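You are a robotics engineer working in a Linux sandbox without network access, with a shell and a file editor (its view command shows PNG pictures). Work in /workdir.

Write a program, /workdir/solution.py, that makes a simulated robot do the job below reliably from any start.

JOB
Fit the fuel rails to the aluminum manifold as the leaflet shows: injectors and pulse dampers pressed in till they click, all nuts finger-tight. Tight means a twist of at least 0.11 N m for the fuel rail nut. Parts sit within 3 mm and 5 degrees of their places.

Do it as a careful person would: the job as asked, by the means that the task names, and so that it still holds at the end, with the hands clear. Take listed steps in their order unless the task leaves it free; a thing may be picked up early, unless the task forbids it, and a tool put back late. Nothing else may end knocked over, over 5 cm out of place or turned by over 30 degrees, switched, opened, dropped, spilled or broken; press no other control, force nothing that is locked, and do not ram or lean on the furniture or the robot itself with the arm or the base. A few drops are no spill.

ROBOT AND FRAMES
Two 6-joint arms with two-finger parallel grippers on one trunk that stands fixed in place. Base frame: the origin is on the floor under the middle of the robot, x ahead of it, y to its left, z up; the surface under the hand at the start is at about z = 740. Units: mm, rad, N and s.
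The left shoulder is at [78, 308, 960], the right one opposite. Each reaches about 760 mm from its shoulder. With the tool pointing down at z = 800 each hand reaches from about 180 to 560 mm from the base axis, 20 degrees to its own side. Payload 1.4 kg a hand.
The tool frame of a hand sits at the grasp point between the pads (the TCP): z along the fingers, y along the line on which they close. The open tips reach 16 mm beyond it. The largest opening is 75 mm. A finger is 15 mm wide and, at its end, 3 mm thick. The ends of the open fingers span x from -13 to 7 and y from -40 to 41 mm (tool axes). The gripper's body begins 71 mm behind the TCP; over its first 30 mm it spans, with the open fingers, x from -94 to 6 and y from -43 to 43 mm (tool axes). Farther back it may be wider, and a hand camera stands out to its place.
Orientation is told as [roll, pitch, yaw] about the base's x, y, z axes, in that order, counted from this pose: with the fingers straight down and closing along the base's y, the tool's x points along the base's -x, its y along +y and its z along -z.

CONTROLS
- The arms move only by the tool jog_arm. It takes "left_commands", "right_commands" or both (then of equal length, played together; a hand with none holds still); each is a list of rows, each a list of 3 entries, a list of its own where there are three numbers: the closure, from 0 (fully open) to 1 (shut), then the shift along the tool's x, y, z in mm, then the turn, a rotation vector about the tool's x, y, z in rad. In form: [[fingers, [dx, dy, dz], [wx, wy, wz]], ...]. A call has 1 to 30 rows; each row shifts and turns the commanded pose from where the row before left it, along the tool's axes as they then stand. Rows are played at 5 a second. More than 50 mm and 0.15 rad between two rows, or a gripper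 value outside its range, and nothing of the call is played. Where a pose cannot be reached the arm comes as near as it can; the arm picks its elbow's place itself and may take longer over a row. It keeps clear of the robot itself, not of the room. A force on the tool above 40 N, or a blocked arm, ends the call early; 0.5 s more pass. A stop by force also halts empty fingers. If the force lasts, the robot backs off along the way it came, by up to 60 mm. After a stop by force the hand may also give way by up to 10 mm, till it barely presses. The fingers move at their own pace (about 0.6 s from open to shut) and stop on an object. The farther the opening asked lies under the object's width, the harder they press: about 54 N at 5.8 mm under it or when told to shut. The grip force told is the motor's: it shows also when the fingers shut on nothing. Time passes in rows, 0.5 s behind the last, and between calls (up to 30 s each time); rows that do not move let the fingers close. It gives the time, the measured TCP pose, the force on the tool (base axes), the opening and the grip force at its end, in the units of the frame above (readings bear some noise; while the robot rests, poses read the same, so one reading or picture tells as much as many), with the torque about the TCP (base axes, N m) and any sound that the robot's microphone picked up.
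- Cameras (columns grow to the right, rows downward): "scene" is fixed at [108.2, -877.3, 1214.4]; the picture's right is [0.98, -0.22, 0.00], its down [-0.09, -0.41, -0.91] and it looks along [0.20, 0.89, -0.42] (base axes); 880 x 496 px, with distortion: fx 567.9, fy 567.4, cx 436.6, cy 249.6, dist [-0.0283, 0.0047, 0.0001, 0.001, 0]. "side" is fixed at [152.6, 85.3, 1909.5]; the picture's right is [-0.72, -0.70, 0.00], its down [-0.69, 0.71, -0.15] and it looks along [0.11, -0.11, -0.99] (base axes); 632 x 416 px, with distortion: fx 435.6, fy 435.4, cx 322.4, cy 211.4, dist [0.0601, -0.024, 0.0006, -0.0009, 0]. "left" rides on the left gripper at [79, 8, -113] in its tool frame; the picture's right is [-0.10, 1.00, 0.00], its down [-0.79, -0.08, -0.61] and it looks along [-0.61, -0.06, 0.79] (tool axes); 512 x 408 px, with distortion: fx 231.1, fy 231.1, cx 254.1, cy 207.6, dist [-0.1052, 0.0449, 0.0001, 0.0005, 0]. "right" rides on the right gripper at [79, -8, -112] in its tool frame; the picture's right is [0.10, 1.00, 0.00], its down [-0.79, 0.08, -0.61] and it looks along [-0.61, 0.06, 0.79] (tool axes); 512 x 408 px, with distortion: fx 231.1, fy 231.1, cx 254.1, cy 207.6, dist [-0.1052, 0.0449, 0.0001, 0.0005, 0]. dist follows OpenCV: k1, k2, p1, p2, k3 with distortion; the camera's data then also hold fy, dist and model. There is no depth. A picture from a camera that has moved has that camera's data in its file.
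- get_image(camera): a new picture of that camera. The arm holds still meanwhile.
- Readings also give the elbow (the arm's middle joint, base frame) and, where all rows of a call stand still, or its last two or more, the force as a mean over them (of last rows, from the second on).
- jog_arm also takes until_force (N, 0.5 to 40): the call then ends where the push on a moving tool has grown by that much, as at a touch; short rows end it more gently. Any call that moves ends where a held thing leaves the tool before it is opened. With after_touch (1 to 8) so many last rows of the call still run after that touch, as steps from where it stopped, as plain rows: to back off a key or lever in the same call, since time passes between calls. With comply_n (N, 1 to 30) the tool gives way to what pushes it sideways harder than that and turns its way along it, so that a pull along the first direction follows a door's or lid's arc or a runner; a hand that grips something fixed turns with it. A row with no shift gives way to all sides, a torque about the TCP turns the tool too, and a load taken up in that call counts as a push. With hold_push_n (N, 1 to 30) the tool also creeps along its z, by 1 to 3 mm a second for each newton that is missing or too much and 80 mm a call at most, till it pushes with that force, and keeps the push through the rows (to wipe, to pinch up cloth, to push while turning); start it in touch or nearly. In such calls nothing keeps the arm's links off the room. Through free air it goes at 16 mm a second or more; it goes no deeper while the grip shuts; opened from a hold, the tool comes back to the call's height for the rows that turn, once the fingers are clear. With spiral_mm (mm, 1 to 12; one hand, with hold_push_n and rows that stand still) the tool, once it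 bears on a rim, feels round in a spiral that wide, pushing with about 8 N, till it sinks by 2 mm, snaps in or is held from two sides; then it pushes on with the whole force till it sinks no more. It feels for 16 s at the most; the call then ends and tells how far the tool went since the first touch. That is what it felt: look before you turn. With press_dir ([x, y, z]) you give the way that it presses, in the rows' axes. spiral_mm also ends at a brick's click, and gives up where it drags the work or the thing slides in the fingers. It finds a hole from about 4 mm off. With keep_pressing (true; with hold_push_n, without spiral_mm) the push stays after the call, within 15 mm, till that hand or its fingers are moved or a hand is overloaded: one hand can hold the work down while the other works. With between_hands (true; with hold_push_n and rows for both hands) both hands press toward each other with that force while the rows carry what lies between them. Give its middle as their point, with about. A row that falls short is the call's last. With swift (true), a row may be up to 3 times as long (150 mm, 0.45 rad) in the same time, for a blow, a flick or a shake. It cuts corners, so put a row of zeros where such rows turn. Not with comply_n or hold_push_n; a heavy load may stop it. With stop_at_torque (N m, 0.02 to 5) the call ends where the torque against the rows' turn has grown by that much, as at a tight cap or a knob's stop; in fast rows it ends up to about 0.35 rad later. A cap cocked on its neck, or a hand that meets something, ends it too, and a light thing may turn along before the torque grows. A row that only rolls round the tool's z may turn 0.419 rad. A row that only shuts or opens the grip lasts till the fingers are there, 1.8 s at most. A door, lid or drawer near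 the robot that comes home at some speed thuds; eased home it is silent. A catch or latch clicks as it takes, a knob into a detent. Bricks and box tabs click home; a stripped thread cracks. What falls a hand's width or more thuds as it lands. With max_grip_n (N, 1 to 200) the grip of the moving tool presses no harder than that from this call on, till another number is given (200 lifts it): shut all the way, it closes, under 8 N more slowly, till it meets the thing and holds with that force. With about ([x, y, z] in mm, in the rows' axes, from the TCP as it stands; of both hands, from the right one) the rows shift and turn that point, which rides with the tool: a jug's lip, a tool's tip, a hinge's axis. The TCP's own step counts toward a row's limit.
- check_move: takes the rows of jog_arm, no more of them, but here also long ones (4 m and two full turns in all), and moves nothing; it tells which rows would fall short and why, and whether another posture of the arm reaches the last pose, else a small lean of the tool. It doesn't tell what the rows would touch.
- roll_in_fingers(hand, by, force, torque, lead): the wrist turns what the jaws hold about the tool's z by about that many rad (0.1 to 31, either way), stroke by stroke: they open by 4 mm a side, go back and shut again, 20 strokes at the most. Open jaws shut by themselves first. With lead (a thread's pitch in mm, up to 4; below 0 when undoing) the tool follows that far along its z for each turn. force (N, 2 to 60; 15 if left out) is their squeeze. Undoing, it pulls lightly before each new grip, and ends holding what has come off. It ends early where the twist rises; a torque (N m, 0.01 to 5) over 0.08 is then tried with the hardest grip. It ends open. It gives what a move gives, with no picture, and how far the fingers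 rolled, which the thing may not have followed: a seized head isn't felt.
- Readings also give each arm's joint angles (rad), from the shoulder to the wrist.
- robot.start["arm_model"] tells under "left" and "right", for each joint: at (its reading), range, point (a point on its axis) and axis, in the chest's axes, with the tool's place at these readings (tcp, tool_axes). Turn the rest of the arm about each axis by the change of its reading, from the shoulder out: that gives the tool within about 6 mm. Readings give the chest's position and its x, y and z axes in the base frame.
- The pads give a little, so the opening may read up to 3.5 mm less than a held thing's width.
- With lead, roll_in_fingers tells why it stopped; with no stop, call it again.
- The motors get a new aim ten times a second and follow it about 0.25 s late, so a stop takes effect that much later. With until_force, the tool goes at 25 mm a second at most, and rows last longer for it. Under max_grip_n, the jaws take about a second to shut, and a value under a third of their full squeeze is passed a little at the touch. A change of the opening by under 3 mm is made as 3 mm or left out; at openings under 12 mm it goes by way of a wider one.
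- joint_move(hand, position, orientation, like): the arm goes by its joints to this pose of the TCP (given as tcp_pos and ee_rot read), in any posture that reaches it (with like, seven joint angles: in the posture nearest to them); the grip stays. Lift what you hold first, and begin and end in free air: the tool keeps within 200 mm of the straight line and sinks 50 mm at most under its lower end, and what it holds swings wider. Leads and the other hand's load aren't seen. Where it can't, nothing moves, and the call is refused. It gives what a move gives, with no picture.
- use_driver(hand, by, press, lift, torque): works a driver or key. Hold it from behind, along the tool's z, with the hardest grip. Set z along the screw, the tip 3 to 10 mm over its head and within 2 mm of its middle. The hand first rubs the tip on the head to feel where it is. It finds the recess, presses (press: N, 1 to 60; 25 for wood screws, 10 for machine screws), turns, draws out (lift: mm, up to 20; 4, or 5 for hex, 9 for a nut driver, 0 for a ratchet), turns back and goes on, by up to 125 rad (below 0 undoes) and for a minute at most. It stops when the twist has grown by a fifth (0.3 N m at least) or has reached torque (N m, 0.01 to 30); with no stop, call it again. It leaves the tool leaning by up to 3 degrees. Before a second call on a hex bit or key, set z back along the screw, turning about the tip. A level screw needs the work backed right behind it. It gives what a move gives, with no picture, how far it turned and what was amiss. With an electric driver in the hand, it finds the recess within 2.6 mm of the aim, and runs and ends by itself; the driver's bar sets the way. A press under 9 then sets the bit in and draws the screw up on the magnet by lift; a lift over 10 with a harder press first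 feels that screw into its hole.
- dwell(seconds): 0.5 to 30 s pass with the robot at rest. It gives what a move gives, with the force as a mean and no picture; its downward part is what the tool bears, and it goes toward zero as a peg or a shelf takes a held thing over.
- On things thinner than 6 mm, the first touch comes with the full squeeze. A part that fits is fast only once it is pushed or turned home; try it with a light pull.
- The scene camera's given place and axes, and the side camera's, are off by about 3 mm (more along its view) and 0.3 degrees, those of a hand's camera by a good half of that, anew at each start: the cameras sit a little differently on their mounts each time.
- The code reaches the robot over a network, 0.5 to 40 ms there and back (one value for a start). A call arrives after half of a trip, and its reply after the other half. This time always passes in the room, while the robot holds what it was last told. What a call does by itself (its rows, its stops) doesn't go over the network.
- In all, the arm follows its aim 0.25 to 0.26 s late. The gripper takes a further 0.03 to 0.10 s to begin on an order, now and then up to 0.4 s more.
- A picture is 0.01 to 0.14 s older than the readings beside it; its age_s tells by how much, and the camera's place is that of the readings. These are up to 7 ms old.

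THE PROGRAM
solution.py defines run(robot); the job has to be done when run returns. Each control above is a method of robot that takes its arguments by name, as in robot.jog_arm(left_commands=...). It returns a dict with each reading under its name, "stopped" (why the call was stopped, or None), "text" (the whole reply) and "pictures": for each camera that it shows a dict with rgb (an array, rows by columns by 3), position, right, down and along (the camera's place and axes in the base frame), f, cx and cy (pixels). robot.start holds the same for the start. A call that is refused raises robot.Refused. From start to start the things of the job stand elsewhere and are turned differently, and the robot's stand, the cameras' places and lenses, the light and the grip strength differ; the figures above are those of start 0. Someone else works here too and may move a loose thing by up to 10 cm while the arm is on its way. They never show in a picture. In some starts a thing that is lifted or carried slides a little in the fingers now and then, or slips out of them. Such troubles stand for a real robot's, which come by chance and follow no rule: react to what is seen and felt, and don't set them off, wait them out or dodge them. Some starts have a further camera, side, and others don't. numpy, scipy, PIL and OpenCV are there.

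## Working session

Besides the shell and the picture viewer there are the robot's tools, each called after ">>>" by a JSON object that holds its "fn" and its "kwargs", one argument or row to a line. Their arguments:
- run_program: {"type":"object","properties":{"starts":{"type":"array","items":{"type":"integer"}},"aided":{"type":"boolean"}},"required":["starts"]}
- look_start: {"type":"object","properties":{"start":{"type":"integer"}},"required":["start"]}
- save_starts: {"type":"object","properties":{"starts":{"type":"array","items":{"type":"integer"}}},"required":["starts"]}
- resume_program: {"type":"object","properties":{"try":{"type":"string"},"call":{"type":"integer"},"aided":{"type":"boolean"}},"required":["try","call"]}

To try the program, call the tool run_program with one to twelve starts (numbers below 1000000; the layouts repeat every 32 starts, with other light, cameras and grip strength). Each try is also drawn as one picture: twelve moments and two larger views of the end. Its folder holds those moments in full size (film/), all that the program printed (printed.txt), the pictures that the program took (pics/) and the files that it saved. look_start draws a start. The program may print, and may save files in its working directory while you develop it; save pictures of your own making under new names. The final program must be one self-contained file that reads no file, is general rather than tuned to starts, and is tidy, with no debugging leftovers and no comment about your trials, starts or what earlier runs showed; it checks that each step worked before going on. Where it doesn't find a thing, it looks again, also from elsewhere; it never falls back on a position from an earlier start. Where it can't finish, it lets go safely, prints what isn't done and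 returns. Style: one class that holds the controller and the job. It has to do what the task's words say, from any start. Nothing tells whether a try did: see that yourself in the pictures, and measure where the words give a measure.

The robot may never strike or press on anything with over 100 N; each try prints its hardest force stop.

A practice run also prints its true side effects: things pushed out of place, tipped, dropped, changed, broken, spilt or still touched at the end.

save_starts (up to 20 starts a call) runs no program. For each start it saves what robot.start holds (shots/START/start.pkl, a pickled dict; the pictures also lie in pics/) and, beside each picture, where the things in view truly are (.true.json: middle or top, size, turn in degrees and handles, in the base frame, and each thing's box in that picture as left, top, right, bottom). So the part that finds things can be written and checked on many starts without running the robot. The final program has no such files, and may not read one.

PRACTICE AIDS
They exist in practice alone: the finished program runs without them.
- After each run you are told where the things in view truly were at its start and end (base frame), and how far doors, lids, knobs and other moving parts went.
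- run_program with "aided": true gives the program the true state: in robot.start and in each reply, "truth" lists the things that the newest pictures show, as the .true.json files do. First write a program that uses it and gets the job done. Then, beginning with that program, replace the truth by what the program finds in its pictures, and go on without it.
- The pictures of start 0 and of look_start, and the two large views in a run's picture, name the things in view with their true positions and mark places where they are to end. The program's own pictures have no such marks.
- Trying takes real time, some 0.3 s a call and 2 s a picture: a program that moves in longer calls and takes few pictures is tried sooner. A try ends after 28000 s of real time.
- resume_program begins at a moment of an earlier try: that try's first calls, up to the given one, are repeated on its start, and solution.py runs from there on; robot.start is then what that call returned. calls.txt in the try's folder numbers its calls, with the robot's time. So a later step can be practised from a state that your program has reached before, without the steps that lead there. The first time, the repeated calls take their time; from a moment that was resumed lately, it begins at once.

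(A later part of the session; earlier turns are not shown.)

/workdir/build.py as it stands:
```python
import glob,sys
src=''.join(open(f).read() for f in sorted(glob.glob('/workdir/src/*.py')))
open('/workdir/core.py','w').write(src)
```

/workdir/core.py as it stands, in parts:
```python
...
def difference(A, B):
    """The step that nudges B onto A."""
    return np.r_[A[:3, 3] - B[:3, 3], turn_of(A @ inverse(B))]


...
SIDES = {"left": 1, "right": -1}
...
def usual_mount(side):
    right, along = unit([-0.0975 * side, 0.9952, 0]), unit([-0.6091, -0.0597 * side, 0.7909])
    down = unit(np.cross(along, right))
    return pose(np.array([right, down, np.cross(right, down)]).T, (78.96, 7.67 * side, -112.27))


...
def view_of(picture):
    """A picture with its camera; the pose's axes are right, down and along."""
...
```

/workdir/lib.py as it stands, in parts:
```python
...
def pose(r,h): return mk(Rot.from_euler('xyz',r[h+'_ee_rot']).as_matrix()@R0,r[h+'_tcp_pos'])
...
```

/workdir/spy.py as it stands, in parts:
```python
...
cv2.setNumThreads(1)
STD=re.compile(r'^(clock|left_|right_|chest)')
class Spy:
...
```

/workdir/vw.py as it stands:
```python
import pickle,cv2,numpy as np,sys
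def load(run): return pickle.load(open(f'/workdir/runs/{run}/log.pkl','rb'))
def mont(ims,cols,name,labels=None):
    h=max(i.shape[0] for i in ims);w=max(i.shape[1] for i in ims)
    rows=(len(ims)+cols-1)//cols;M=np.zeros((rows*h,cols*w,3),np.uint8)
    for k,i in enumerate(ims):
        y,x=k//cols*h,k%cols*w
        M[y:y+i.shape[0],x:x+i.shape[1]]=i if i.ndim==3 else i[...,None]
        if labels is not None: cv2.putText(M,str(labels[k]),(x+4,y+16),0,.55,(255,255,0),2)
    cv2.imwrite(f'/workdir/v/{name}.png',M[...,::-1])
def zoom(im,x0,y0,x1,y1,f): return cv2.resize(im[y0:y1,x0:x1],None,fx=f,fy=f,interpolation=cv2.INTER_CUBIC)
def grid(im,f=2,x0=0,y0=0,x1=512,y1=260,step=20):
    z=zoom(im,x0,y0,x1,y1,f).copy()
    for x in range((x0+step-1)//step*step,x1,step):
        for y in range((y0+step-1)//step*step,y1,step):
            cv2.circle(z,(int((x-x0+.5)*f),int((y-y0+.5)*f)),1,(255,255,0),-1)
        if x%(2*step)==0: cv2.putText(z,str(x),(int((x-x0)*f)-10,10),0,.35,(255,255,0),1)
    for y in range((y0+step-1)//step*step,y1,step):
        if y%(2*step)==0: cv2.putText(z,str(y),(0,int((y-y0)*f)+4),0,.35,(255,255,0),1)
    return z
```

```bash
cd /workdir; head -14 top.txt | cut -c1-100; grep -v "sight\|misses" runs/010_start0/out.txt | awk '/settle/{n++; if(n>48) next} {print}' | cut -c1-520 | head -110
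```

```text
  PID USER      PR  NI    VIRT    RES    SHR S  %CPU  %MEM     TIME+ COMMAND
 3412 agent     20   0    8484   5568   3312 R   4.9   0.1   0:00.01 top
    1 root      10 -10   65636  13332   9956 S   0.0   0.3   0:32.19 process_a+
    2 root      20   0       0      0      0 S   0.0   0.0   0:00.00 kthreadd
    3 root      20   0       0      0      0 S   0.0   0.0   0:00.00 pool_work+
    4 root       0 -20       0      0      0 I   0.0   0.0   0:00.00 kworker/R+
  PID USER      PR  NI    VIRT    RES    SHR S  %CPU  %MEM     TIME+ COMMAND
 3424 agent     20   0  418820 100988  50772 R  97.8   2.5   0:01.18 python3.13
    1 root      10 -10   67388  14924   9956 S   0.0   0.4   0:32.24 process_a+
    2 root      20   0       0      0      0 S   0.0   0.0   0:00.00 kthreadd
    3 root      20   0       0      0      0 S   0.0   0.0   0:00.00 pool_work+
    4 root       0 -20       0      0      0 I   0.0   0.0   0:00.00 kworker/R+
  PID USER      PR  NI    VIRT    RES    SHR S  %CPU  %MEM     TIME+ COMMAND
    1 root      10 -10   66832  14376   9956 S   0.0   0.4   0:32.29 process_a+
    0     2 manifold [np.float64(0.9489084576070526)] [399.9   51.43 740.  ] -0.00010015545620226309
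    0     2 mount 0.7289028961424024 [ 0.28 -0.43 -1.22 -0.   -0.    0.  ]
    0     4 #1 jog_arm None >> left joints allow a turn about the tool's z of: [2.094, -2.094]
    5     4 mount 0.6720542921560431 [-0.3  -0.83  1.9  -0.    0.    0.  ]
    5     6 #2 jog_arm None >> right joints allow a turn about the tool's z of: [2.094, -2.094]
    8     7 #3 jog_arm None >> left joints allow a turn about the tool's z of: [3.142, -1.222]
   12    11 #5 jog_arm None >> left joints allow a turn about the tool's z of: [3.665, -0.524]
   17    14 #7 jog_arm None >> left joints allow a turn about the tool's z of: [3.491, -0.698]
   21    18 #9 jog_arm None >> left joints allow a turn about the tool's z of: [1.047, -3.142]
   28    19    drift [-1.04 -0.6  -0.04]
   28    19 #11 jog_arm None >> left joints allow a turn about the tool's z of: [1.047, -3.142]
   29    19    drift [-1.06 -0.61 -0.05]
   29    20 #13 jog_arm None >> left joints allow a turn about the tool's z of: [1.047, -3.142]
   29    20    drift [-0.98 -0.61 -0.07]
   29    20 #15 jog_arm None >> left joints allow a turn about the tool's z of: [1.047, -3.142]
   30    21    drift [-1.09 -0.61  0.02]
   30    21 #17 jog_arm None >> left joints allow a turn about the tool's z of: [1.047, -3.142]
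   31    23 #18 jog_arm None >> left joints allow a turn about the tool's z of: [0.0, -4.189]
   34    24    drift [-1.25 -0.2   0.02]
   34    24 #20 jog_arm None >> left joints allow a turn about the tool's z of: [0.0, -4.189]
   35    25    drift [-1.28 -0.22 -0.03]
   35    25 #22 jog_arm None >> left joints allow a turn about the tool's z of: [0.0, -4.189]
   36    25    drift [-1.26 -0.12 -0.03]
   36    26 #24 jog_arm None >> left joints allow a turn about the tool's z of: [0.0, -4.189]
   37    26    drift [-1.23 -0.13 -0.03]
   37    26 #26 jog_arm None >> left joints allow a turn about the tool's z of: [0.0, -4.189]
   38    28 #27 jog_arm None >> left joints allow a turn about the tool's z of: [1.222, -2.967]
   41    29    drift [-1.07 -0.28 -0.01]
   41    29 #29 jog_arm None >> left joints allow a turn about the tool's z of: [1.222, -2.967]
   42    29    drift [-1.1  -0.35  0.06]
   42    30 #31 jog_arm None >> left joints allow a turn about the tool's z of: [1.222, -2.967]
   42    30    drift [-1.1  -0.25 -0.03]
   42    31 #33 jog_arm None >> left joints allow a turn about the tool's z of: [1.222, -2.967]
   43    31    drift [-1.   -0.26 -0.02]
   43    31 #35 jog_arm None >> left joints allow a turn about the tool's z of: [1.222, -2.967]
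   44    33 #36 jog_arm None >> left joints allow a turn about the tool's z of: [0.698, -2.443]
   48    34    drift [-0.87 -0.25 -0.12]
   48    34 #38 jog_arm None >> left joints allow a turn about the tool's z of: [0.698, -2.443]
   48    35    drift [-0.77 -0.31 -0.12]
   48    35 #40 jog_arm None >> left joints allow a turn about the tool's z of: [0.698, -2.443]
   49    36    drift [-0.77 -0.2  -0.03]
   49    36 #42 jog_arm None >> left joints allow a turn about the tool's z of: [0.698, -2.443]
   50    36    drift [-0.87 -0.3  -0.03]
   50    37 #44 jog_arm None >> left joints allow a turn about the tool's z of: [0.698, -2.443]
   51    40 #45 jog_arm None >> left joints allow a turn about the tool's z of: [3.491, -0.698]
   56    42 #47 jog_arm None >> left joints allow a turn about the tool's z of: [3.491, -0.698]
   59    42    drift [-0.2   0.75 -0.02]
   59    43 #49 jog_arm None >> left joints allow a turn about the tool's z of: [3.491, -0.698]
   60    43    drift [-0.12  0.75 -0.06]
   60    44 #51 jog_arm None >> left joints allow a turn about the tool's z of: [3.491, -0.698]
   61    44    drift [-0.23  0.76 -0.08]
   61    45 #53 jog_arm None >> left joints allow a turn about the tool's z of: [3.491, -0.698]
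   62    45    drift [-0.13  0.77 -0.09]
   62    46 #55 jog_arm None >> left joints allow a turn about the tool's z of: [3.491, -0.698]
   62    48 #56 jog_arm None >> left joints allow a turn about the tool's z of: [4.189, 0.0]
   66    48    drift [-0.22  0.78  0.32]
   66    49 #58 jog_arm None >> left joints allow a turn about the tool's z of: [4.189, 0.0]
   67    49    drift [-0.1   0.69  0.36]
   67    50 #60 jog_arm None >> left joints allow a turn about the tool's z of: [4.189, 0.0]
   68    50    drift [-0.1   0.68  0.35]
   68    51 #62 jog_arm None >> left joints allow a turn about the tool's z of: [4.189, 0.0]
   68    51    drift [-0.18  0.76  0.27]
   68    51 #64 jog_arm None >> left joints allow a turn about the tool's z of: [4.189, 0.0]
   69    54 #65 jog_arm None >> left joints allow a turn about the tool's z of: [2.094, -2.094]
   74    56 #66 jog_arm None >> right joints allow a turn about the tool's z of: [2.443, -1.745]
   79    60 #68 jog_arm None >> right joints allow a turn about the tool's z of: [0.349, -2.443]
   84    64 #70 jog_arm None >> right joints allow a turn about the tool's z of: [0.349, -3.84]
   90    68 #72 jog_arm None >> right joints allow a turn about the tool's z of: [2.443, -1.571]
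   96    71 #74 jog_arm None >> right joints allow a turn about the tool's z of: [3.84, -0.349]
  100    72    drift [ 0.92 -0.12  0.09]
  100    72 #76 jog_arm None >> right joints allow a turn about the tool's z of: [3.84, -0.349]
  101    73    drift [ 0.95 -0.1  -0.  ]
  101    73 #78 jog_arm None >> right joints allow a turn about the tool's z of: [3.84, -0.349]
  101    74    drift [ 0.95 -0.2   0.  ]
  101    74 #80 jog_arm None >> right joints allow a turn about the tool's z of: [3.84, -0.349]
  102    74    drift [ 0.86 -0.19  0.1 ]
  102    75 #82 jog_arm None >> right joints allow a turn about the tool's z of: [3.84, -0.349]
  103    78 #83 jog_arm None >> right joints allow a turn about the tool's z of: [3.316, -0.873]
  108    80 #85 jog_arm None >> right joints allow a turn about the tool's z of: [3.84, -0.524]
  111    80    drift [ 0.71 -0.1   0.08]
  111    81 #87 jog_arm None >> right joints allow a turn about the tool's z of: [3.84, -0.524]
  111    81    drift [ 0.76 -0.1   0.18]
  111    82 #89 jog_arm None >> right joints allow a turn about the tool's z of: [3.84, -0.524]
  112    82    drift [ 0.77 -0.2   0.08]
  112    82 #91 jog_arm None >> right joints allow a turn about the tool's z of: [3.84, -0.524]
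  113    83    drift [ 0.68 -0.2   0.17]
  113    83 #93 jog_arm None >> right joints allow a turn about the tool's z of: [3.84, -0.524]
  114    86 #94 jog_arm None >> right joints allow a turn about the tool's z of: [3.491, -0.698]
  118    86    drift [ 0.81 -0.14  0.32]
  118    86 #96 jog_arm None >> right joints allow a turn about the tool's z of: [3.491, -0.698]
  118    87    drift [ 0.76 -0.12  0.28]
  118    87 #98 jog_arm None >> right joints allow a turn about the tool's z of: [3.491, -0.698]
  119    88    drift [ 0.76 -0.1   0.29]
  119    88 #100 jog_arm None >> right joints allow a turn about the tool's z of: [3.491, -0.698]
  120    89    drift [ 0.78 -0.19  0.3 ]
  120    89 #102 jog_arm None >> right joints allow a turn about the tool's z of: [3.491, -0.698]
  121    91 #103 jog_arm None >> right joints allow a turn about the tool's z of: [3.665, -0.524]
  124    92    drift [0.78 0.01 0.11]
  124    92 #105 jog_arm None >> right joints allow a turn about the tool's z of: [3.665, -0.524]
  125    93    drift [0.76 0.02 0.15]
  125    93 #107 jog_arm None >> right joints allow a turn about the tool's z of: [3.665, -0.524]
  126    97 #109 jog_arm None >> right joints allow a turn about the tool's z of: [0.524, -3.665]
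  132    98 #110 jog_arm None >> right joints allow a turn about the tool's z of: [0.524, -3.665]
  133   100 #112 jog_arm None >> right joints allow a turn about the tool's z of: [2.094, -2.094]
  138   100 CHECKPOINT 112 
  138   102 #113 jog_arm None >> left joints allow a turn about the tool's z of: [2.618, -1.745]
  140   102 A
  140   103 #114 jog_arm None >> left joints allow a turn about the tool's z of: [2.618, -1.745]
  142   103       settle [ 1.66 -1.66  2.96] [-0.12 -0.24 -0.04] [ 1.  1. -1.  1. -1. -1.] [ -4.21  -2.59 -10.14   8.17  -1.08   3.75]
  142   103 #115 jog_arm None >> left joints allow a turn about the tool's z of: [2.618, -1.745]
```

```bash
cd /workdir; sed -i "s/STD=re.compile(r'^(clock|left_|right_|chest)')/STD=re.compile(r'^(clock|left_|right_|chest|left joints allow|right joints allow)')/" spy.py; grep -v "sight\|misses\|joints allow\|drift" runs/010_start0/out.txt | tail -n +5 | awk '/settle/{n++; if(n>36) next} /^ *[0-9]+ +[0-9]+ (A|down)$/{if(n>36) next} {print}' | cut -c1-620; export OMP_NUM_THREADS=1; python - <<'E'
from dev import *
import lib
L=load('007_start0');s=pickle.load(open('shots/0/start.pkl','rb'))
for h in SIDES:
    D=np.array([difference(view_of(l['pic']).pose,lib.pose(l['r'],h)@usual_mount(SIDES[h])) for l in L[:130:2] if l['cam']==h])
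    print(h,np.median(D,0)*[1,1,1,1e3,1e3,1e3],np.median(np.abs(D-np.median(D,0)),0)*[1,1,1,1e3,1e3,1e3],difference(view_of(s['pictures'][h]).pose,lib.pose(s,h)@usual_mount(SIDES[h]))*[1,1,1,1e3,1e3,1e3])
E
```

```text
  140   102 A
  142   103       settle [ 1.66 -1.66  2.96] [-0.12 -0.24 -0.04] [ 1.  1. -1.  1. -1. -1.] [ -4.21  -2.59 -10.14   8.17  -1.08   3.75]
  143   103       settle [-0.57 -0.67 -1.05] [-0.17 -0.05  0.03] [-1. -1. -1.  1.  0.  0.] [-0.84 -0.96  5.97 -6.29 -2.62  1.86]
  144   104       settle [ 1.7  -0.69  0.56] [-0.09 -0.22  0.13] [-1. -1.  1. -1. -1.  0.] [-1.    1.63 -4.11 -1.78 -0.59  3.56]
  144   104       settle [-0.23  0.09  1.06] [0.04 0.16 0.18] [-1.  1. -1. -1.  0.  0.] [ 0.1  -0.57 -4.14  7.47  1.02  2.89]
  145   105       settle [-2.08  0.41 -1.32] [0.1  0.43 0.22] [ 0. -1. -1.  1.  0.  0.] [0.26 1.07 4.42 2.17 1.59 3.28]
  146   105       settle [ 0.17  0.39 -0.23] [ 0.04 -0.17  0.28] [0. 1. 1. 1. 1. 0.] [ 1.   -2.02  3.22 -4.18  1.71  3.63]
  146   105 down
  148   106       settle [ 2.92 -0.41  0.47] [-0.26 -0.52  0.15] [ 1.  1.  1. -1.  1.  1.] [ 1.86  1.28 -3.14 -7.83 -3.37  1.47]
  148   107       settle [-0.07 -0.11  0.29] [-0.04 -0.12 -0.03] [ 1.  1. -1. -1. -1.  0.] [-0.08 -2.68  1.82 -1.38 -0.63 -0.27]
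  148   107 down
  150   107       settle [-0.99  0.47 -0.13] [ 0.1  -0.15  0.04] [-1.  1.  1. -1.  0.  0.] [ 0.1  -5.5   6.98 -3.95  2.15  0.32]
  150   108       settle [ 2.62 -0.35  3.23] [-0.11 -0.22 -0.02] [ 0. -1.  1. -1.  1.  0.] [  0.69  -1.76 -13.17  10.83  -1.71  -0.71]
  152   108       settle [-0.55 -0.37  0.27] [-0.01  0.02 -0.07] [ 1. -1. -1.  1. -1.  0.] [-1.38 -1.99  1.09  1.27 -0.28  0.16]
  152   109       settle [-0.89 -0.04 -0.34] [-0.01  0.08 -0.06] [-1. -1.  1.  1.  0.  0.] [-0.27 -1.02  2.83 -0.37 -0.5  -0.64]
  153   109       settle [ 0.01 -0.13 -0.61] [ 0.04  0.1  -0.05] [ 0. -1.  1.  0.  0.  0.] [-0.87  3.01 -0.74 -0.49  0.59 -0.09]
  153   109 A
  155   110       settle [ 1.16 -0.18  1.14] [ 0.24 -0.2  -0.07] [-1. -1. -1.  1.  1.  1.] [-2.97 -0.44 -4.85  2.31  4.87  0.88]
  156   111       settle [ 0.05  0.43 -0.14] [ 0.02 -0.08  0.08] [-1.  0. -1.  1.  1.  0.] [ 1.27 -1.06  1.78 -2.1   0.6   0.07]
  156   111 down
  157   111       settle [ 0.19  0.12 -3.2 ] [-0.04  0.29 -0.08] [ 1.  1.  1. -1.  0.  0.] [ 1.21 11.65  1.66 -8.31 -1.84 -2.29]
  158   112       settle [-0.52  0.04  0.87] [-0.08  0.08 -0.11] [ 1.  1.  1. -1. -1.  0.] [ 0.86 -2.5  -1.11  4.83 -2.1  -2.5 ]
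  159   113       settle [-0.91 -0.27  0.  ] [ 0.19 -0.05 -0.33] [ 1. -1. -1.  1. -1.  0.] [-3.59 -3.29  3.38 -0.52  2.83 -2.88]
  160   113       settle [-1.22 -0.18 -1.88] [-0.06  0.38 -0.29] [-1. -1.  1.  0.  1.  0.] [-0.23  5.5   2.41 -1.43 -2.83 -4.4 ]
  161   114       settle [-0.44  0.89  0.05] [ 0.08  0.23 -0.19] [ 0.  1.  1. -1. -1. -1.] [ 2.36  1.69 -2.3   4.86 -0.28 -5.81]
  162   114       settle [0.85 0.55 1.78] [ 0.   -0.46  0.19] [ 1.  1. -1.  1.  0. -1.] [ 1.85 -8.01  0.93 -0.89  1.37  1.28]
  162   114 down
  163   115       settle [ 0.27  0.45 -2.25] [0.13 0.15 0.2 ] [ 1.  1.  1. -1.  0.  0.] [ 0.53  8.19  0.99 -6.26  2.6   2.58]
  164   115       settle [-0.93  0.45 -0.42] [0.09 0.27 0.28] [ 1.  1.  1. -1.  1.  0.] [0.71 1.39 0.16 3.45 1.78 3.91]
  165   116       settle [ 0.11 -0.67  1.47] [ 0.   -0.16  0.21] [1. 1. 0. 1. 1. 0.] [-2.44 -5.42 -0.68  3.22  1.59  5.98]
  166   116       settle [1.88 0.51 0.5 ] [-0.09 -0.57 -0.15] [-1. -1. -1.  1.  1.  1.] [ 2.81 -3.25  1.74 -8.75 -1.31 -5.12]
  167   117       settle [1.98 0.23 0.04] [-0.13 -0.57 -0.04] [ 1. -1.  1. -1.  0. -1.] [  2.35  -1.83   2.33 -10.86  -1.63  -2.76]
  168   118       settle [-2.1  -0.42 -1.19] [ 0.12  0.59 -0.16] [ 1. -1.  1. -1. -1.  0.] [-3.05  4.53 -0.07  6.1   0.84  0.03]
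  168   118 A
  169   118       settle [-0.74 -0.76  1.27] [-0.12  0.09  0.19] [-1. -1. -1.  1.  1. -1.] [-1.53 -3.75 -1.48  6.47 -1.29  5.27]
  170   119       settle [ 0.87 -0.25 -0.08] [-0.1  -0.12  0.35] [-1. -1. -1.  1.  0.  1.] [ 0.64  1.07 -0.65 -2.78 -0.4   5.72]
  171   119       settle [ 0.83 -0.33  0.17] [-0.1  -0.02  0.23] [ 1.  1. -1. -1.  0.  1.] [ 0.37  2.15 -2.93  0.18 -0.92  3.96]
  172   120       settle [ 0.53 -0.33  0.16] [-0.1  -0.02  0.23] [ 0.  1. -1.  0.  0.  0.] [ 0.23  1.06 -1.74  0.07 -0.89  4.07]
  172   120 down
  173   120       settle [ 1.87 -0.47  1.5 ] [-0.02  0.   -0.33] [ 0.  1.  1. -1.  0.  1.] [ -0.72   3.96 -11.35   7.32  -1.28  -4.84]
  174   121       settle [-0.08 -0.18  1.77] [ 0.04 -0.04 -0.2 ] [-1.  1. -1.  1.  0. -1.] [-1.23 -4.34 -3.35  7.1   0.34 -2.31]
  175   121       settle [ 0.62 -0.25 -0.33] [-0.16 -0.26  0.05] [-1. -1. -1.  1.  0.  0.] [ 0.76 -1.22  3.19 -6.95 -2.13  0.52]
  176   122       settle [-0.93 -0.38 -2.42] [0.   0.32 0.08] [ 1. -1.  1. -1. -1.  0.] [-1.43  6.76  3.44 -4.54 -0.12  2.94]
  177   123       settle [0.36 0.01 1.04] [-0.1  -0.19  0.15] [-1.  1.  1. -1.  0.  0.] [ 1.15 -4.05 -0.04  0.56 -1.01  1.7 ]
camera to edge left hand would fall short: row 10, 11, 12, 13, 14, 15, 16, 17, 18, 19, 20, 21, 22, 23, 24, 25, 26, 27, 28, 29 (row 10: the arm would meet the robot's body; short by 3.0 mm and 0.0 rad; no clear posture reaches the last pose from here; it does with the tool turned by [0.0, 0.524, 0.0] rad about the base axes) [ 28.  24.  20.  16.  12.   8.   4.  -1.  -4.  -9. -12. -16. -20. -25. -28. -29. -29. -29. -29. -29. -29. -29. -29. -29. -29. -29. -29. -29. -29.]
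side to edge left hand would fall short: row 10, 11, 12, 13, 14, 15, 16, 17, 18, 19, 20, 21, 22, 23, 24, 25, 26, 27, 28, 29 (row 10: the arm would meet the robot's body; short by 4.0 mm and 0.0 rad; no clear posture reaches the last pose from here) [ 35.  31.  27.  23.  19.  15.  11.   7.   3.  -1.  -5.  -9. -13. -16. -20. -24. -28. -32. -36. -39. -41. -41. -41. -41. -41. -41. -40. -41. -41.]
side to edge left hand would fall short: row 13, 14, 15, 16, 17, 18, 19, 20, 21, 22, 23, 24, 25, 26, 27, 28, 29 (row 13: the arm would meet the robot's body; short by 5.0 mm and 0.0 rad; no clear posture reaches the last pose from here) [ 35.  31.  27.  23.  20.  16.  12.  12.   9.   5.   1.   2.  -2.  -6.  -7.  -9. -13. -15. -19. -22. -26. -28. -32. -33. -33. -33. -32. -33. -33.]
tips on top left hand would fall short: row 15, 16, 17, 18, 19, 20, 21, 22, 23, 24, 25, 26, 27, 28, 29 (row 15: the arm would meet the robot's body; short by 4.0 mm and 0.0 rad; no clear posture reaches the last pose from here) [ 58.  54.  50.  46.  42.  38.  34.  30.  26.  22.  18.  14.  10.   6.   2.  -1.  -5.  -9. -13. -17. -21. -25. -29. -31. -33. -32. -32. -32. -34.]
camera on top left hand would fall short: row 16, 17, 18, 19, 20, 21, 22, 23, 24, 25, 26, 27, 28, 29 (row 16: the arm would meet the robot's body; short by 5.0 mm and 0.0 rad; no clear posture reaches the last pose from here; it does with the tool turned by [0.0, 0.262, 0.0] rad about the base axes) [ 46.  42.  38.  34.  30.  25.  21.  18.  13.  10.   6.   2.  -2.  -6. -10. -14. -18. -22. -26. -30. -32. -32. -31. -32. -32. -32. -32. -32. -32.]
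left [-0.72  0.16 -0.08 -0.43  0.05  0.98] [0.15 0.08 0.12 0.43 0.59 1.06] [-0.54  0.33  0.26  0.08  1.07 -0.52]
right [ 0.67  0.17  0.12 -0.29  0.37  0.33] [0.18 0.23 0.1  0.59 1.09 0.89] [ 0.36  0.04 -0.22 -0.69 -0.05  1.42]
```

```bash
cd /workdir && ls && wc -l src/*.py
```

```text
__pycache__
ba0.py
build.py
cal1.py
cal2.py
cal3.py
cal4.py
cal5.py
cal7.pkl
cal7b.pkl
core.py
dev.py
ed.py
exp.py
fake.py
grip0.py
gripP.pkl
groups.pkl
kin0.py
lib.py
man0.py
man1.py
man2.py
man32.pkl
manP.pkl
man_poses.pkl
partP.pkl
parts0.py
pcal.py
pics
pposes.pkl
runs
shots
solution.py
spy.py
src
start0
t1.py
t2.py
tab.py
top.txt
truth.pkl
v
vw.py
  189 src/a_geometry.py
  183 src/b_arm.py
  151 src/c_vision.py
  175 src/d_parts.py
  150 src/e_finder.py
  103 src/f_plan.py
  334 src/g_job.py
   15 src/z_dev.py
 1300 total
```

```bash
cd /workdir && cat src/a_geometry.py src/b_arm.py
```

```text
"""Fits the fuel rails to the manifold in the order of the leaflet."""
import itertools
from types import SimpleNamespace as Record

import cv2
import numpy as np
from scipy.sparse.csgraph import dijkstra
from scipy.spatial import ConvexHull
from scipy.spatial.transform import Rotation

# ---------------------------------------------------------------------------
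# Rigid motions: poses are 4 x 4 matrices, in mm and rad
# ---------------------------------------------------------------------------

X, Y, Z = np.eye(3)


def unit(v):
    v = np.asarray(v, float)
    return v / np.maximum(np.linalg.norm(v, axis=-1, keepdims=True), 1e-12)


def pose(axes=np.eye(3), at=(0, 0, 0)):
    T = np.eye(4)
    T[:3, :3], T[:3, 3] = axes, at
    return T


def shift(*at):
    return pose(at=at if len(at) == 3 else at[0])


def turn(vector, about=(0, 0, 0)):
    """The rotation by a rotation vector about a point."""
    R = cv2.Rodrigues(np.asarray(vector, float))[0]
    return pose(R, about - R @ about)


def turn_of(T):
    return Rotation.from_matrix(T[:3, :3]).as_rotvec()


def inverse(T):
    return pose(T[:3, :3].T, -T[:3, :3].T @ T[:3, 3])


def apply(T, points):
    return np.asarray(points, float) @ T[:3, :3].T + T[:3, 3]


def nudged(T, step):
    """T shifted by step[:3] and turned about its origin by step[3:], in outer axes."""
    return shift(step[:3]) @ turn(step[3:], T[:3, 3]) @ T


def difference(A, B):
    """The step that nudges B onto A."""
    return np.r_[A[:3, 3] - B[:3, 3], turn_of(A @ inverse(B))]


def angle_between(a, b):
    return np.arccos(np.clip(unit(a) @ unit(b), -1, 1))


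def swing(a, b, about=(0, 0, 0)):
    """The shortest rotation that takes direction a to direction b."""
    axis = np.cross(a, b)
    if np.linalg.norm(axis) < 1e-9:
        axis = np.cross(a, X if abs(unit(a)[0]) < 0.9 else Y)
    return turn(unit(axis) * angle_between(a, b), about)


def wrap(angle):
    return (angle + np.pi) % (2 * np.pi) - np.pi


def heading(v):
    return np.arctan2(v[1], v[0])


# ---------------------------------------------------------------------------
# Bodies: unions of painted convex solids, used for seeing and for keeping clear
# ---------------------------------------------------------------------------

PAINTS = {
    "wood": (160, 122, 82), "alloy": (120, 120, 124), "hole": (28, 26, 26),
    "black": (42, 40, 42), "teal": (35, 125, 125), "steel": (160, 152, 150),
    "red": (150, 30, 30), "brass": (150, 110, 28), "seal": (110, 45, 30),
    "robot": (48, 46, 46), "paper": (190, 180, 175),
}
PAINT = {name: index for index, name in enumerate(PAINTS)}


def solid(paint, points):
    """The convex hull of points, with its planes and the edges between them."""
    hull = ConvexHull(np.asarray(points, float))
    _, first, face = np.unique(hull.equations.round(4) + 0.0, axis=0, return_index=True, return_inverse=True)
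    edges = {}
    for i, (corners, others) in enumerate(zip(hull.simplices, hull.neighbors)):
        for k, j in enumerate(others):
            if i < j and face[i] != face[j]:
                edges[tuple(np.delete(corners, k))] = hull.equations[[i, j], :3]
    corners = hull.points[hull.vertices]
    middle = (corners.min(0) + corners.max(0)) / 2
    return Record(paint=PAINT[paint], corners=corners, planes=hull.equations[first], middle=middle,
                  radius=np.linalg.norm(corners - middle, axis=1).max(),
                  edges=hull.points[list(edges)], normals=np.array(list(edges.values())))


def lathe(paint, profile, place=np.eye(4), sides=24):
    """A round solid from a convex profile of (height, radius) pairs."""
    a = 2 * np.pi * np.arange(sides) / sides
    return solid(paint, apply(place, np.vstack([np.c_[r * np.cos(a), r * np.sin(a), np.full(sides, z)]
                                                for z, r in profile])))


def rod(paint, radius, low, high, place=np.eye(4), sides=24):
    return lathe(paint, [(low, radius), (high, radius)], place, sides)


def slab(paint, half_x, half_y, low, high, corner=0.0, place=np.eye(4)):
    """A box whose upright edges are rounded."""
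    arc = [(np.cos(a), np.sin(a)) for a in np.linspace(0, np.pi / 2, 5 if corner else 1)]
    return solid(paint, apply(place, [(sx * (half_x - corner + corner * c), sy * (half_y - corner + corner * s), z)
                                      for sx in (-1, 1) for sy in (-1, 1) for c, s in arc for z in (low, high)]))


def body(solids, spacing=2.0):
    """Solids joined, with points spread along their edges."""
    points, tangents, normals, owners, lengths = [], [], [], [], []
    for index, s in enumerate(solids):
        for (a, b), pair in zip(s.edges, s.normals):
            length = np.linalg.norm(b - a)
            count = max(int(length / spacing + 0.7), int(length > 0.6))
            for k in range(count):
                points.append(a + (b - a) * (k + 0.5) / count)
                tangents.append((b - a) / length)
                normals.append(pair)
                owners.append(index)
                lengths.append(length / count)
    corners = np.vstack([s.corners for s in solids])
    middle = (corners.min(0) + corners.max(0)) / 2
    return Record(solids=solids, points=np.array(points), tangents=np.array(tangents), normals=np.array(normals),
                  owners=np.array(owners), paints=np.array([solids[i].paint for i in owners]), lengths=np.array(lengths),
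                  middles=np.array([s.middle for s in solids]), radii=np.array([s.radius for s in solids]),
                  corners=corners, middle=middle, radius=np.linalg.norm(corners - middle, axis=1).max())


def cast(origin, directions, scene):
    """Distance, paint and scene index of what each ray meets first; the bare bench is index -1."""
    depth = np.full(len(directions), np.inf)
    paint = np.full(len(directions), PAINT["wood"])
    owner = np.full(len(directions), -1)
    for index, (shape, T) in enumerate(scene):
        eye = apply(inverse(T), origin)
        rays = directions @ T[:3, :3]
        to_body = shape.middle - eye
        near = np.flatnonzero(to_body @ to_body - np.maximum(rays @ to_body, 0) ** 2 < shape.radius ** 2)
        if not len(near):
            continue
        to_solids = shape.middles - eye
        crossing = (to_solids ** 2).sum(1) - np.maximum(rays[near] @ to_solids.T, 0) ** 2 < shape.radii ** 2
        for k in np.flatnonzero(crossing.any(0)):
            s, rows = shape.solids[k], near[crossing[:, k]]
            slope = rays[rows] @ s.planes[:, :3].T + 1e-12
            reach = -(s.planes[:, :3] @ eye + s.planes[:, 3]) / slope
            enter = np.where(slope < 0, reach, -np.inf).max(1)
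            leave = np.where(slope > 0, reach, np.inf).min(1)
            hit = (enter < leave) & (enter > 0) & (enter < depth[rows])
            depth[rows[hit]], paint[rows[hit]], owner[rows[hit]] = enter[hit], s.paint, index
    return depth, paint, owner


def clearance(points, scene, horizon=40.0):
    """A lower bound of each point's distance from the scene, capped at the horizon."""
    gap = np.full(len(points), horizon)
    for shape, T in scene:
        near = np.flatnonzero(((points - apply(T, shape.middle)) ** 2).sum(1) < (shape.radius + horizon) ** 2)
        if not len(near):
            continue
        local = apply(inverse(T), points[near])
        apart = (local ** 2).sum(1)[:, None] - 2 * local @ shape.middles.T + (shape.middles ** 2).sum(1)
        close = apart < (shape.radii + horizon) ** 2
        for k in np.flatnonzero(close.any(0)):
            planes, rows = shape.solids[k].planes, close[:, k]
            distance = (local[rows] @ planes[:, :3].T + planes[:, 3]).max(1)
            gap[near[rows]] = np.minimum(gap[near[rows]], distance)
    return gap



# ---------------------------------------------------------------------------
# The arms: their geometry, the errors of their readings, and the room they take
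# ---------------------------------------------------------------------------

SIDES = {"left": 1, "right": -1}
JOINTS = [(2, (0, 0, 0)), (1, (20, 0, 0)), (1, (0, 0, 264)), (1, (245, 0, 60)), (0, (0, 0, -74)), (2, (0, 0, 0))]
FINGERS_DOWN = pose(np.diag([-1.0, 1.0, -1.0]))
FLANGE = shift(-44, 0, -166.3) @ FINGERS_DOWN
LOWEST = np.array([-2.4, -1.2, -1.1, -3.0, -1.5, -2.03])
HIGHEST = np.array([2.4, 2.0, 1.4, -0.06, 1.5, 2.03])
MASSES = [(1, 1.2, (0, 0, 132)), (2, 1.0, (122, 0, 30)), (3, 0.45, (0, 0, -44)), (6, 0.9, (-40, 0, -105))]
JOINT_STIFFNESS = np.array([80.0, 80.0, 80.0, 20.0, 10.0, 5.0])
JOINT_DELAY = np.array([0.06, 0.06, 0.06, 0.15, 0.18, 0.2])
DEAD_BAND = np.array([0.005, 0.019, 0.015, 0.011, 0.010, 0.010])
WIDEST = 75.0
TRUNK_GUARD = 3.0
BENCH = 740.0

# How far each unknown of an arm may be off: base, joint zeros, sag per N m, play, and the camera's mount.
ARM_SPREAD = np.r_[20, 20, 10, 0.02, 0.02, 0.002, np.full(6, 0.06), 1e-5, 0.001, 0.001, 0.01, 0.01, 1e-5,
                   np.full(6, 0.002), np.full(3, 1.2), np.full(3, 0.003)]
USUAL_ERRORS = np.r_[np.zeros(13), 0.0009, 0.0009, 0.009, 0.009, np.zeros(13)]


def spin(axis, angles):
    """Rotations about one coordinate axis, for any array of angles."""
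    T = np.tile(np.eye(4), np.shape(angles) + (1, 1))
    i, j = (axis + 1) % 3, (axis + 2) % 3
    T[..., i, i] = T[..., j, j] = np.cos(angles)
    T[..., j, i] = np.sin(angles)
    T[..., i, j] = -T[..., j, i]
    return T


def shoulder(side):
    return np.array([60.0, 300.0 * side, 960.0])


def frames(side, angles):
    """The frames of the six joints and of the tool, for any array of joint angles."""
    T, chain = shift(shoulder(side)), []
    for k, (axis, offset) in enumerate(JOINTS):
        T = T @ shift(offset) @ spin(axis, angles[..., k])
        chain.append(T)
    return np.stack(chain + [T @ FLANGE], -3)


def forward(side, angles):
    return frames(side, angles)[..., 6, :, :]


def backward(side, T):
    """The joint angles for any array of tool poses; NaN where out of reach."""
    wrist = T @ inverse(FLANGE)
    x, y, z = np.moveaxis(wrist[..., :3, 3] - shoulder(side), -1, 0)
    pan = np.arctan2(y, x)
    M = spin(2, -pan) @ wrist
    pitch = np.arctan2(M[..., 0, 2], M[..., 2, 2])
    out, up = np.hypot(x, y) - 20 + 74 * np.sin(pitch), z + 74 * np.cos(pitch)
    span = np.hypot(out, up)
    cosine = (264 ** 2 + span ** 2 - 245 ** 2 - 60 ** 2) / (2 * 264 * span)
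    lift = np.arctan2(out, up) - np.arccos(np.where(np.abs(cosine) < 1, cosine, np.nan))
    slope = np.arctan2(60, 245) - np.arctan2(up - 264 * np.cos(lift), out - 264 * np.sin(lift))
    return np.stack([pan, lift, slope - lift, pitch - slope, -np.arcsin(np.clip(M[..., 1, 2], -1, 1)),
                     np.arctan2(M[..., 1, 0], M[..., 1, 1])], -1)


def slack(angles):
    """The least distance of any joint from its limits; negative where out of reach."""
    return np.nan_to_num(np.minimum(angles - LOWEST, HIGHEST - angles).min(-1), nan=-1.0)


def joint_axes(chain):
    return np.stack([chain[..., k, :3, axis] for k, (axis, _) in enumerate(JOINTS)], -2)


def torques(chain, point, force):
    """The joints' torques, in N m, from a force at a point."""
    return (joint_axes(chain) * np.cross(point[..., None, :] - chain[..., :6, :3, 3], force)).sum(-1) / 1000


def weight_torques(side, angles):
    chain = frames(side, angles)
    return sum(torques(chain, (chain[..., link, :3, :] @ np.r_[place, 1]), -9.81 * mass * Z) * (np.arange(6) <= link)
               for link, mass, place in MASSES)


def true_base(arm, errors):
    return shift(errors[:3]) @ turn(errors[3:6], shoulder(arm.side))


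def true_frames(arm, angles, pull=0.0, errors=None):
    """Where the arm truly is at these readings; pull is each motor's way of pulling, from -1 to 1."""
    errors = arm.errors if errors is None else errors
    bend = errors[6:12] + errors[12:18] * weight_torques(arm.side, angles) + errors[18:24] * pull
    return true_base(arm, errors) @ frames(arm.side, angles + bend)


def true_mount(arm, errors=None):
    return nudged(arm.mount, (arm.errors if errors is None else errors)[24:])


def readings_for(arm, T, sag=True):
    """The readings at which the tool truly has these poses."""
    angles = backward(arm.side, inverse(true_base(arm, arm.errors)) @ T) - arm.errors[6:12]
    return angles - arm.errors[12:18] * weight_torques(arm.side, angles) if sag else angles


def usual_mount(side):
    right, along = unit([-0.0975 * side, 0.9952, 0]), unit([-0.6091, -0.0597 * side, 0.7909])
    down = unit(np.cross(along, right))
    return pose(np.array([right, down, np.cross(right, down)]).T, (78.96, 7.67 * side, -112.27))


def tool_at(point, yaw=0.0, lean=0.0, roll=0.0):
    """A tool pose that leans its fingers out along a heading and is rolled about them."""
    return shift(point) @ spin(2, yaw) @ spin(1, -np.asarray(lean)) @ spin(2, roll) @ FINGERS_DOWN


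# A finger's sections from its tip back: z, front x, back x and thickness, in the tool's axes.
FINGER = np.array([(14.7, 6.6, -5.0, 2.8), (-4, 7.1, -20.0, 5.3), (-22, 7.7, -31.6, 10.2),
                   (-44, 8.3, -52.0, 18.9), (-58, 8.7, -76.0, 21.0), (-71, 9.1, -90.0, 20.0)])
PALM = body([slab("robot", 51, 43, -92, -68, place=shift(-39, 0, 0)), rod("robot", 29, -200, -90, shift(-44, 0, 0))], 8)
FINGER_SHAPES = [body([solid("robot", [(x, side * y, z) for z, *xs, thick in pair for x in xs for y in (0, thick)])
                       for pair in zip(FINGER, FINGER[1:])]) for side in (-1, 1)]


def hand_scene(T, opening):
    return [(PALM, T)] + [(shape, T @ shift(0, side * opening / 2, 0)) for side, shape in zip((-1, 1), FINGER_SHAPES)]


def finger_balls():
    """Balls (x, y, z, radius) that fill the finger on the +y side, from its face outward."""
    balls = []
    for z in (13.3, 9, 4, -2, -9, -17, -27, -39, -52, -64):
        front, back, thick = (np.interp(-z, -FINGER[:, 0], FINGER[:, k]) for k in (1, 2, 3))
        count = int((front - back - thick) / (thick + 1.5)) + 2
        balls += [(x, thick / 2, z, thick / 2) for x in np.linspace(back + 0.6 * thick, front - thick / 2, count)]
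    return np.array(balls)


FINGER_BALLS = finger_balls()
HAND_BALLS = np.vstack([FINGER_BALLS * [1, -1, 1, 1], FINGER_BALLS,
                        [(x, y, -80, 15) for x in np.linspace(-79, 0, 4) for y in np.linspace(-31, 31, 4)],
                        [(-44, 0, z, 33) for z in (-110, -140, -170)],
                        [(x, x / 10, -128 + x / 9, 10) for x in (0, 20, 40, 60)], [(83, 8, -119, 20)]])
BALL_TRAVEL = np.sign(HAND_BALLS[:, 1]) * (np.arange(len(HAND_BALLS)) < 2 * len(FINGER_BALLS)) / 2
LINK_BALLS = [(1, (0, 0, z), 45) for z in (150, 210, 264)] + [
    (2, (x, 0, 60), 40) for x in (20, 75, 130, 185, 245)] + [(3, (0, 0, -40), 42), (3, (0, 0, -74), 42)]
LINK_SHAPES = [(1, body([rod("robot", 45, -30, 300, sides=8)], 99)),
               (2, body([rod("robot", 42, -30, 285, shift(0, 0, 55) @ turn(Y * np.pi / 2), 8)], 99)),
               (3, body([rod("robot", 45, -110, 30, sides=8)], 99)),
               (6, body([slab("robot", 52, 20, -145, -98, place=shift(52, 0, 0))], 99))]
TRUNK = body([slab("robot", 121, 432, 794, 857, place=shift(42, 0, 0)), rod("robot", 40, 857, 1900, shift(-53, 0, 0), 8),
              *[rod("robot", 48, 857, 990, shift(60, y, 0), 12) for y in (-300, 300)]], 99)


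def arm_balls(side, chain, opening, load=np.zeros((0, 4))):
    """Centres and radii of the balls of an arm and its load, for any array of postures.

    The radii hold a margin that grows with the distance from the fingertips.
    """
    hand = (HAND_BALLS[:, :3] + np.multiply.outer(np.multiply.outer(opening, BALL_TRAVEL), Y)) * [1, side, 1]
    axes, origin = np.swapaxes(chain[..., 6, :3, :3], -1, -2), chain[..., 6, None, :3, 3]
    centres = [hand @ axes + origin, load[:, :3] @ axes + origin]
    centres += [(chain[..., link, :3, :] @ np.r_[place, 1])[..., None, :] for link, place, _ in LINK_BALLS]
    margin = 0.045 * np.maximum(np.linalg.norm(HAND_BALLS[:, :3], axis=1) - 15, 0)
    return np.concatenate(centres, -2), np.r_[HAND_BALLS[:, 3] + margin, load[:, 3], [r for _, _, r in LINK_BALLS]]


def room_for(arm, angles, scene, opening, load=np.zeros((0, 4)), horizon=30.0):
    """The least clearance of an arm from a scene, from the bench and from the trunk, in each of these postures."""
    centres, radii = arm_balls(arm.side, true_frames(arm, angles), opening, load)
    gaps = centres[..., 2] - BENCH - radii
    for group in (radii < 12, radii >= 12):
        points = centres[..., group, :]
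        gap = clearance(points.reshape(-1, 3), scene, horizon + radii[group].max()).reshape(points.shape[:-1])
        gaps[..., group] = np.minimum(gaps[..., group], gap - radii[group])
    told = arm_balls(arm.side, frames(arm.side, angles), opening, load)[0]
    guard = clearance(told.reshape(-1, 3), [(TRUNK, np.eye(4))], 90).reshape(gaps.shape) - radii - TRUNK_GUARD
    return np.minimum(np.minimum(gaps, guard).min(-1), horizon)
```

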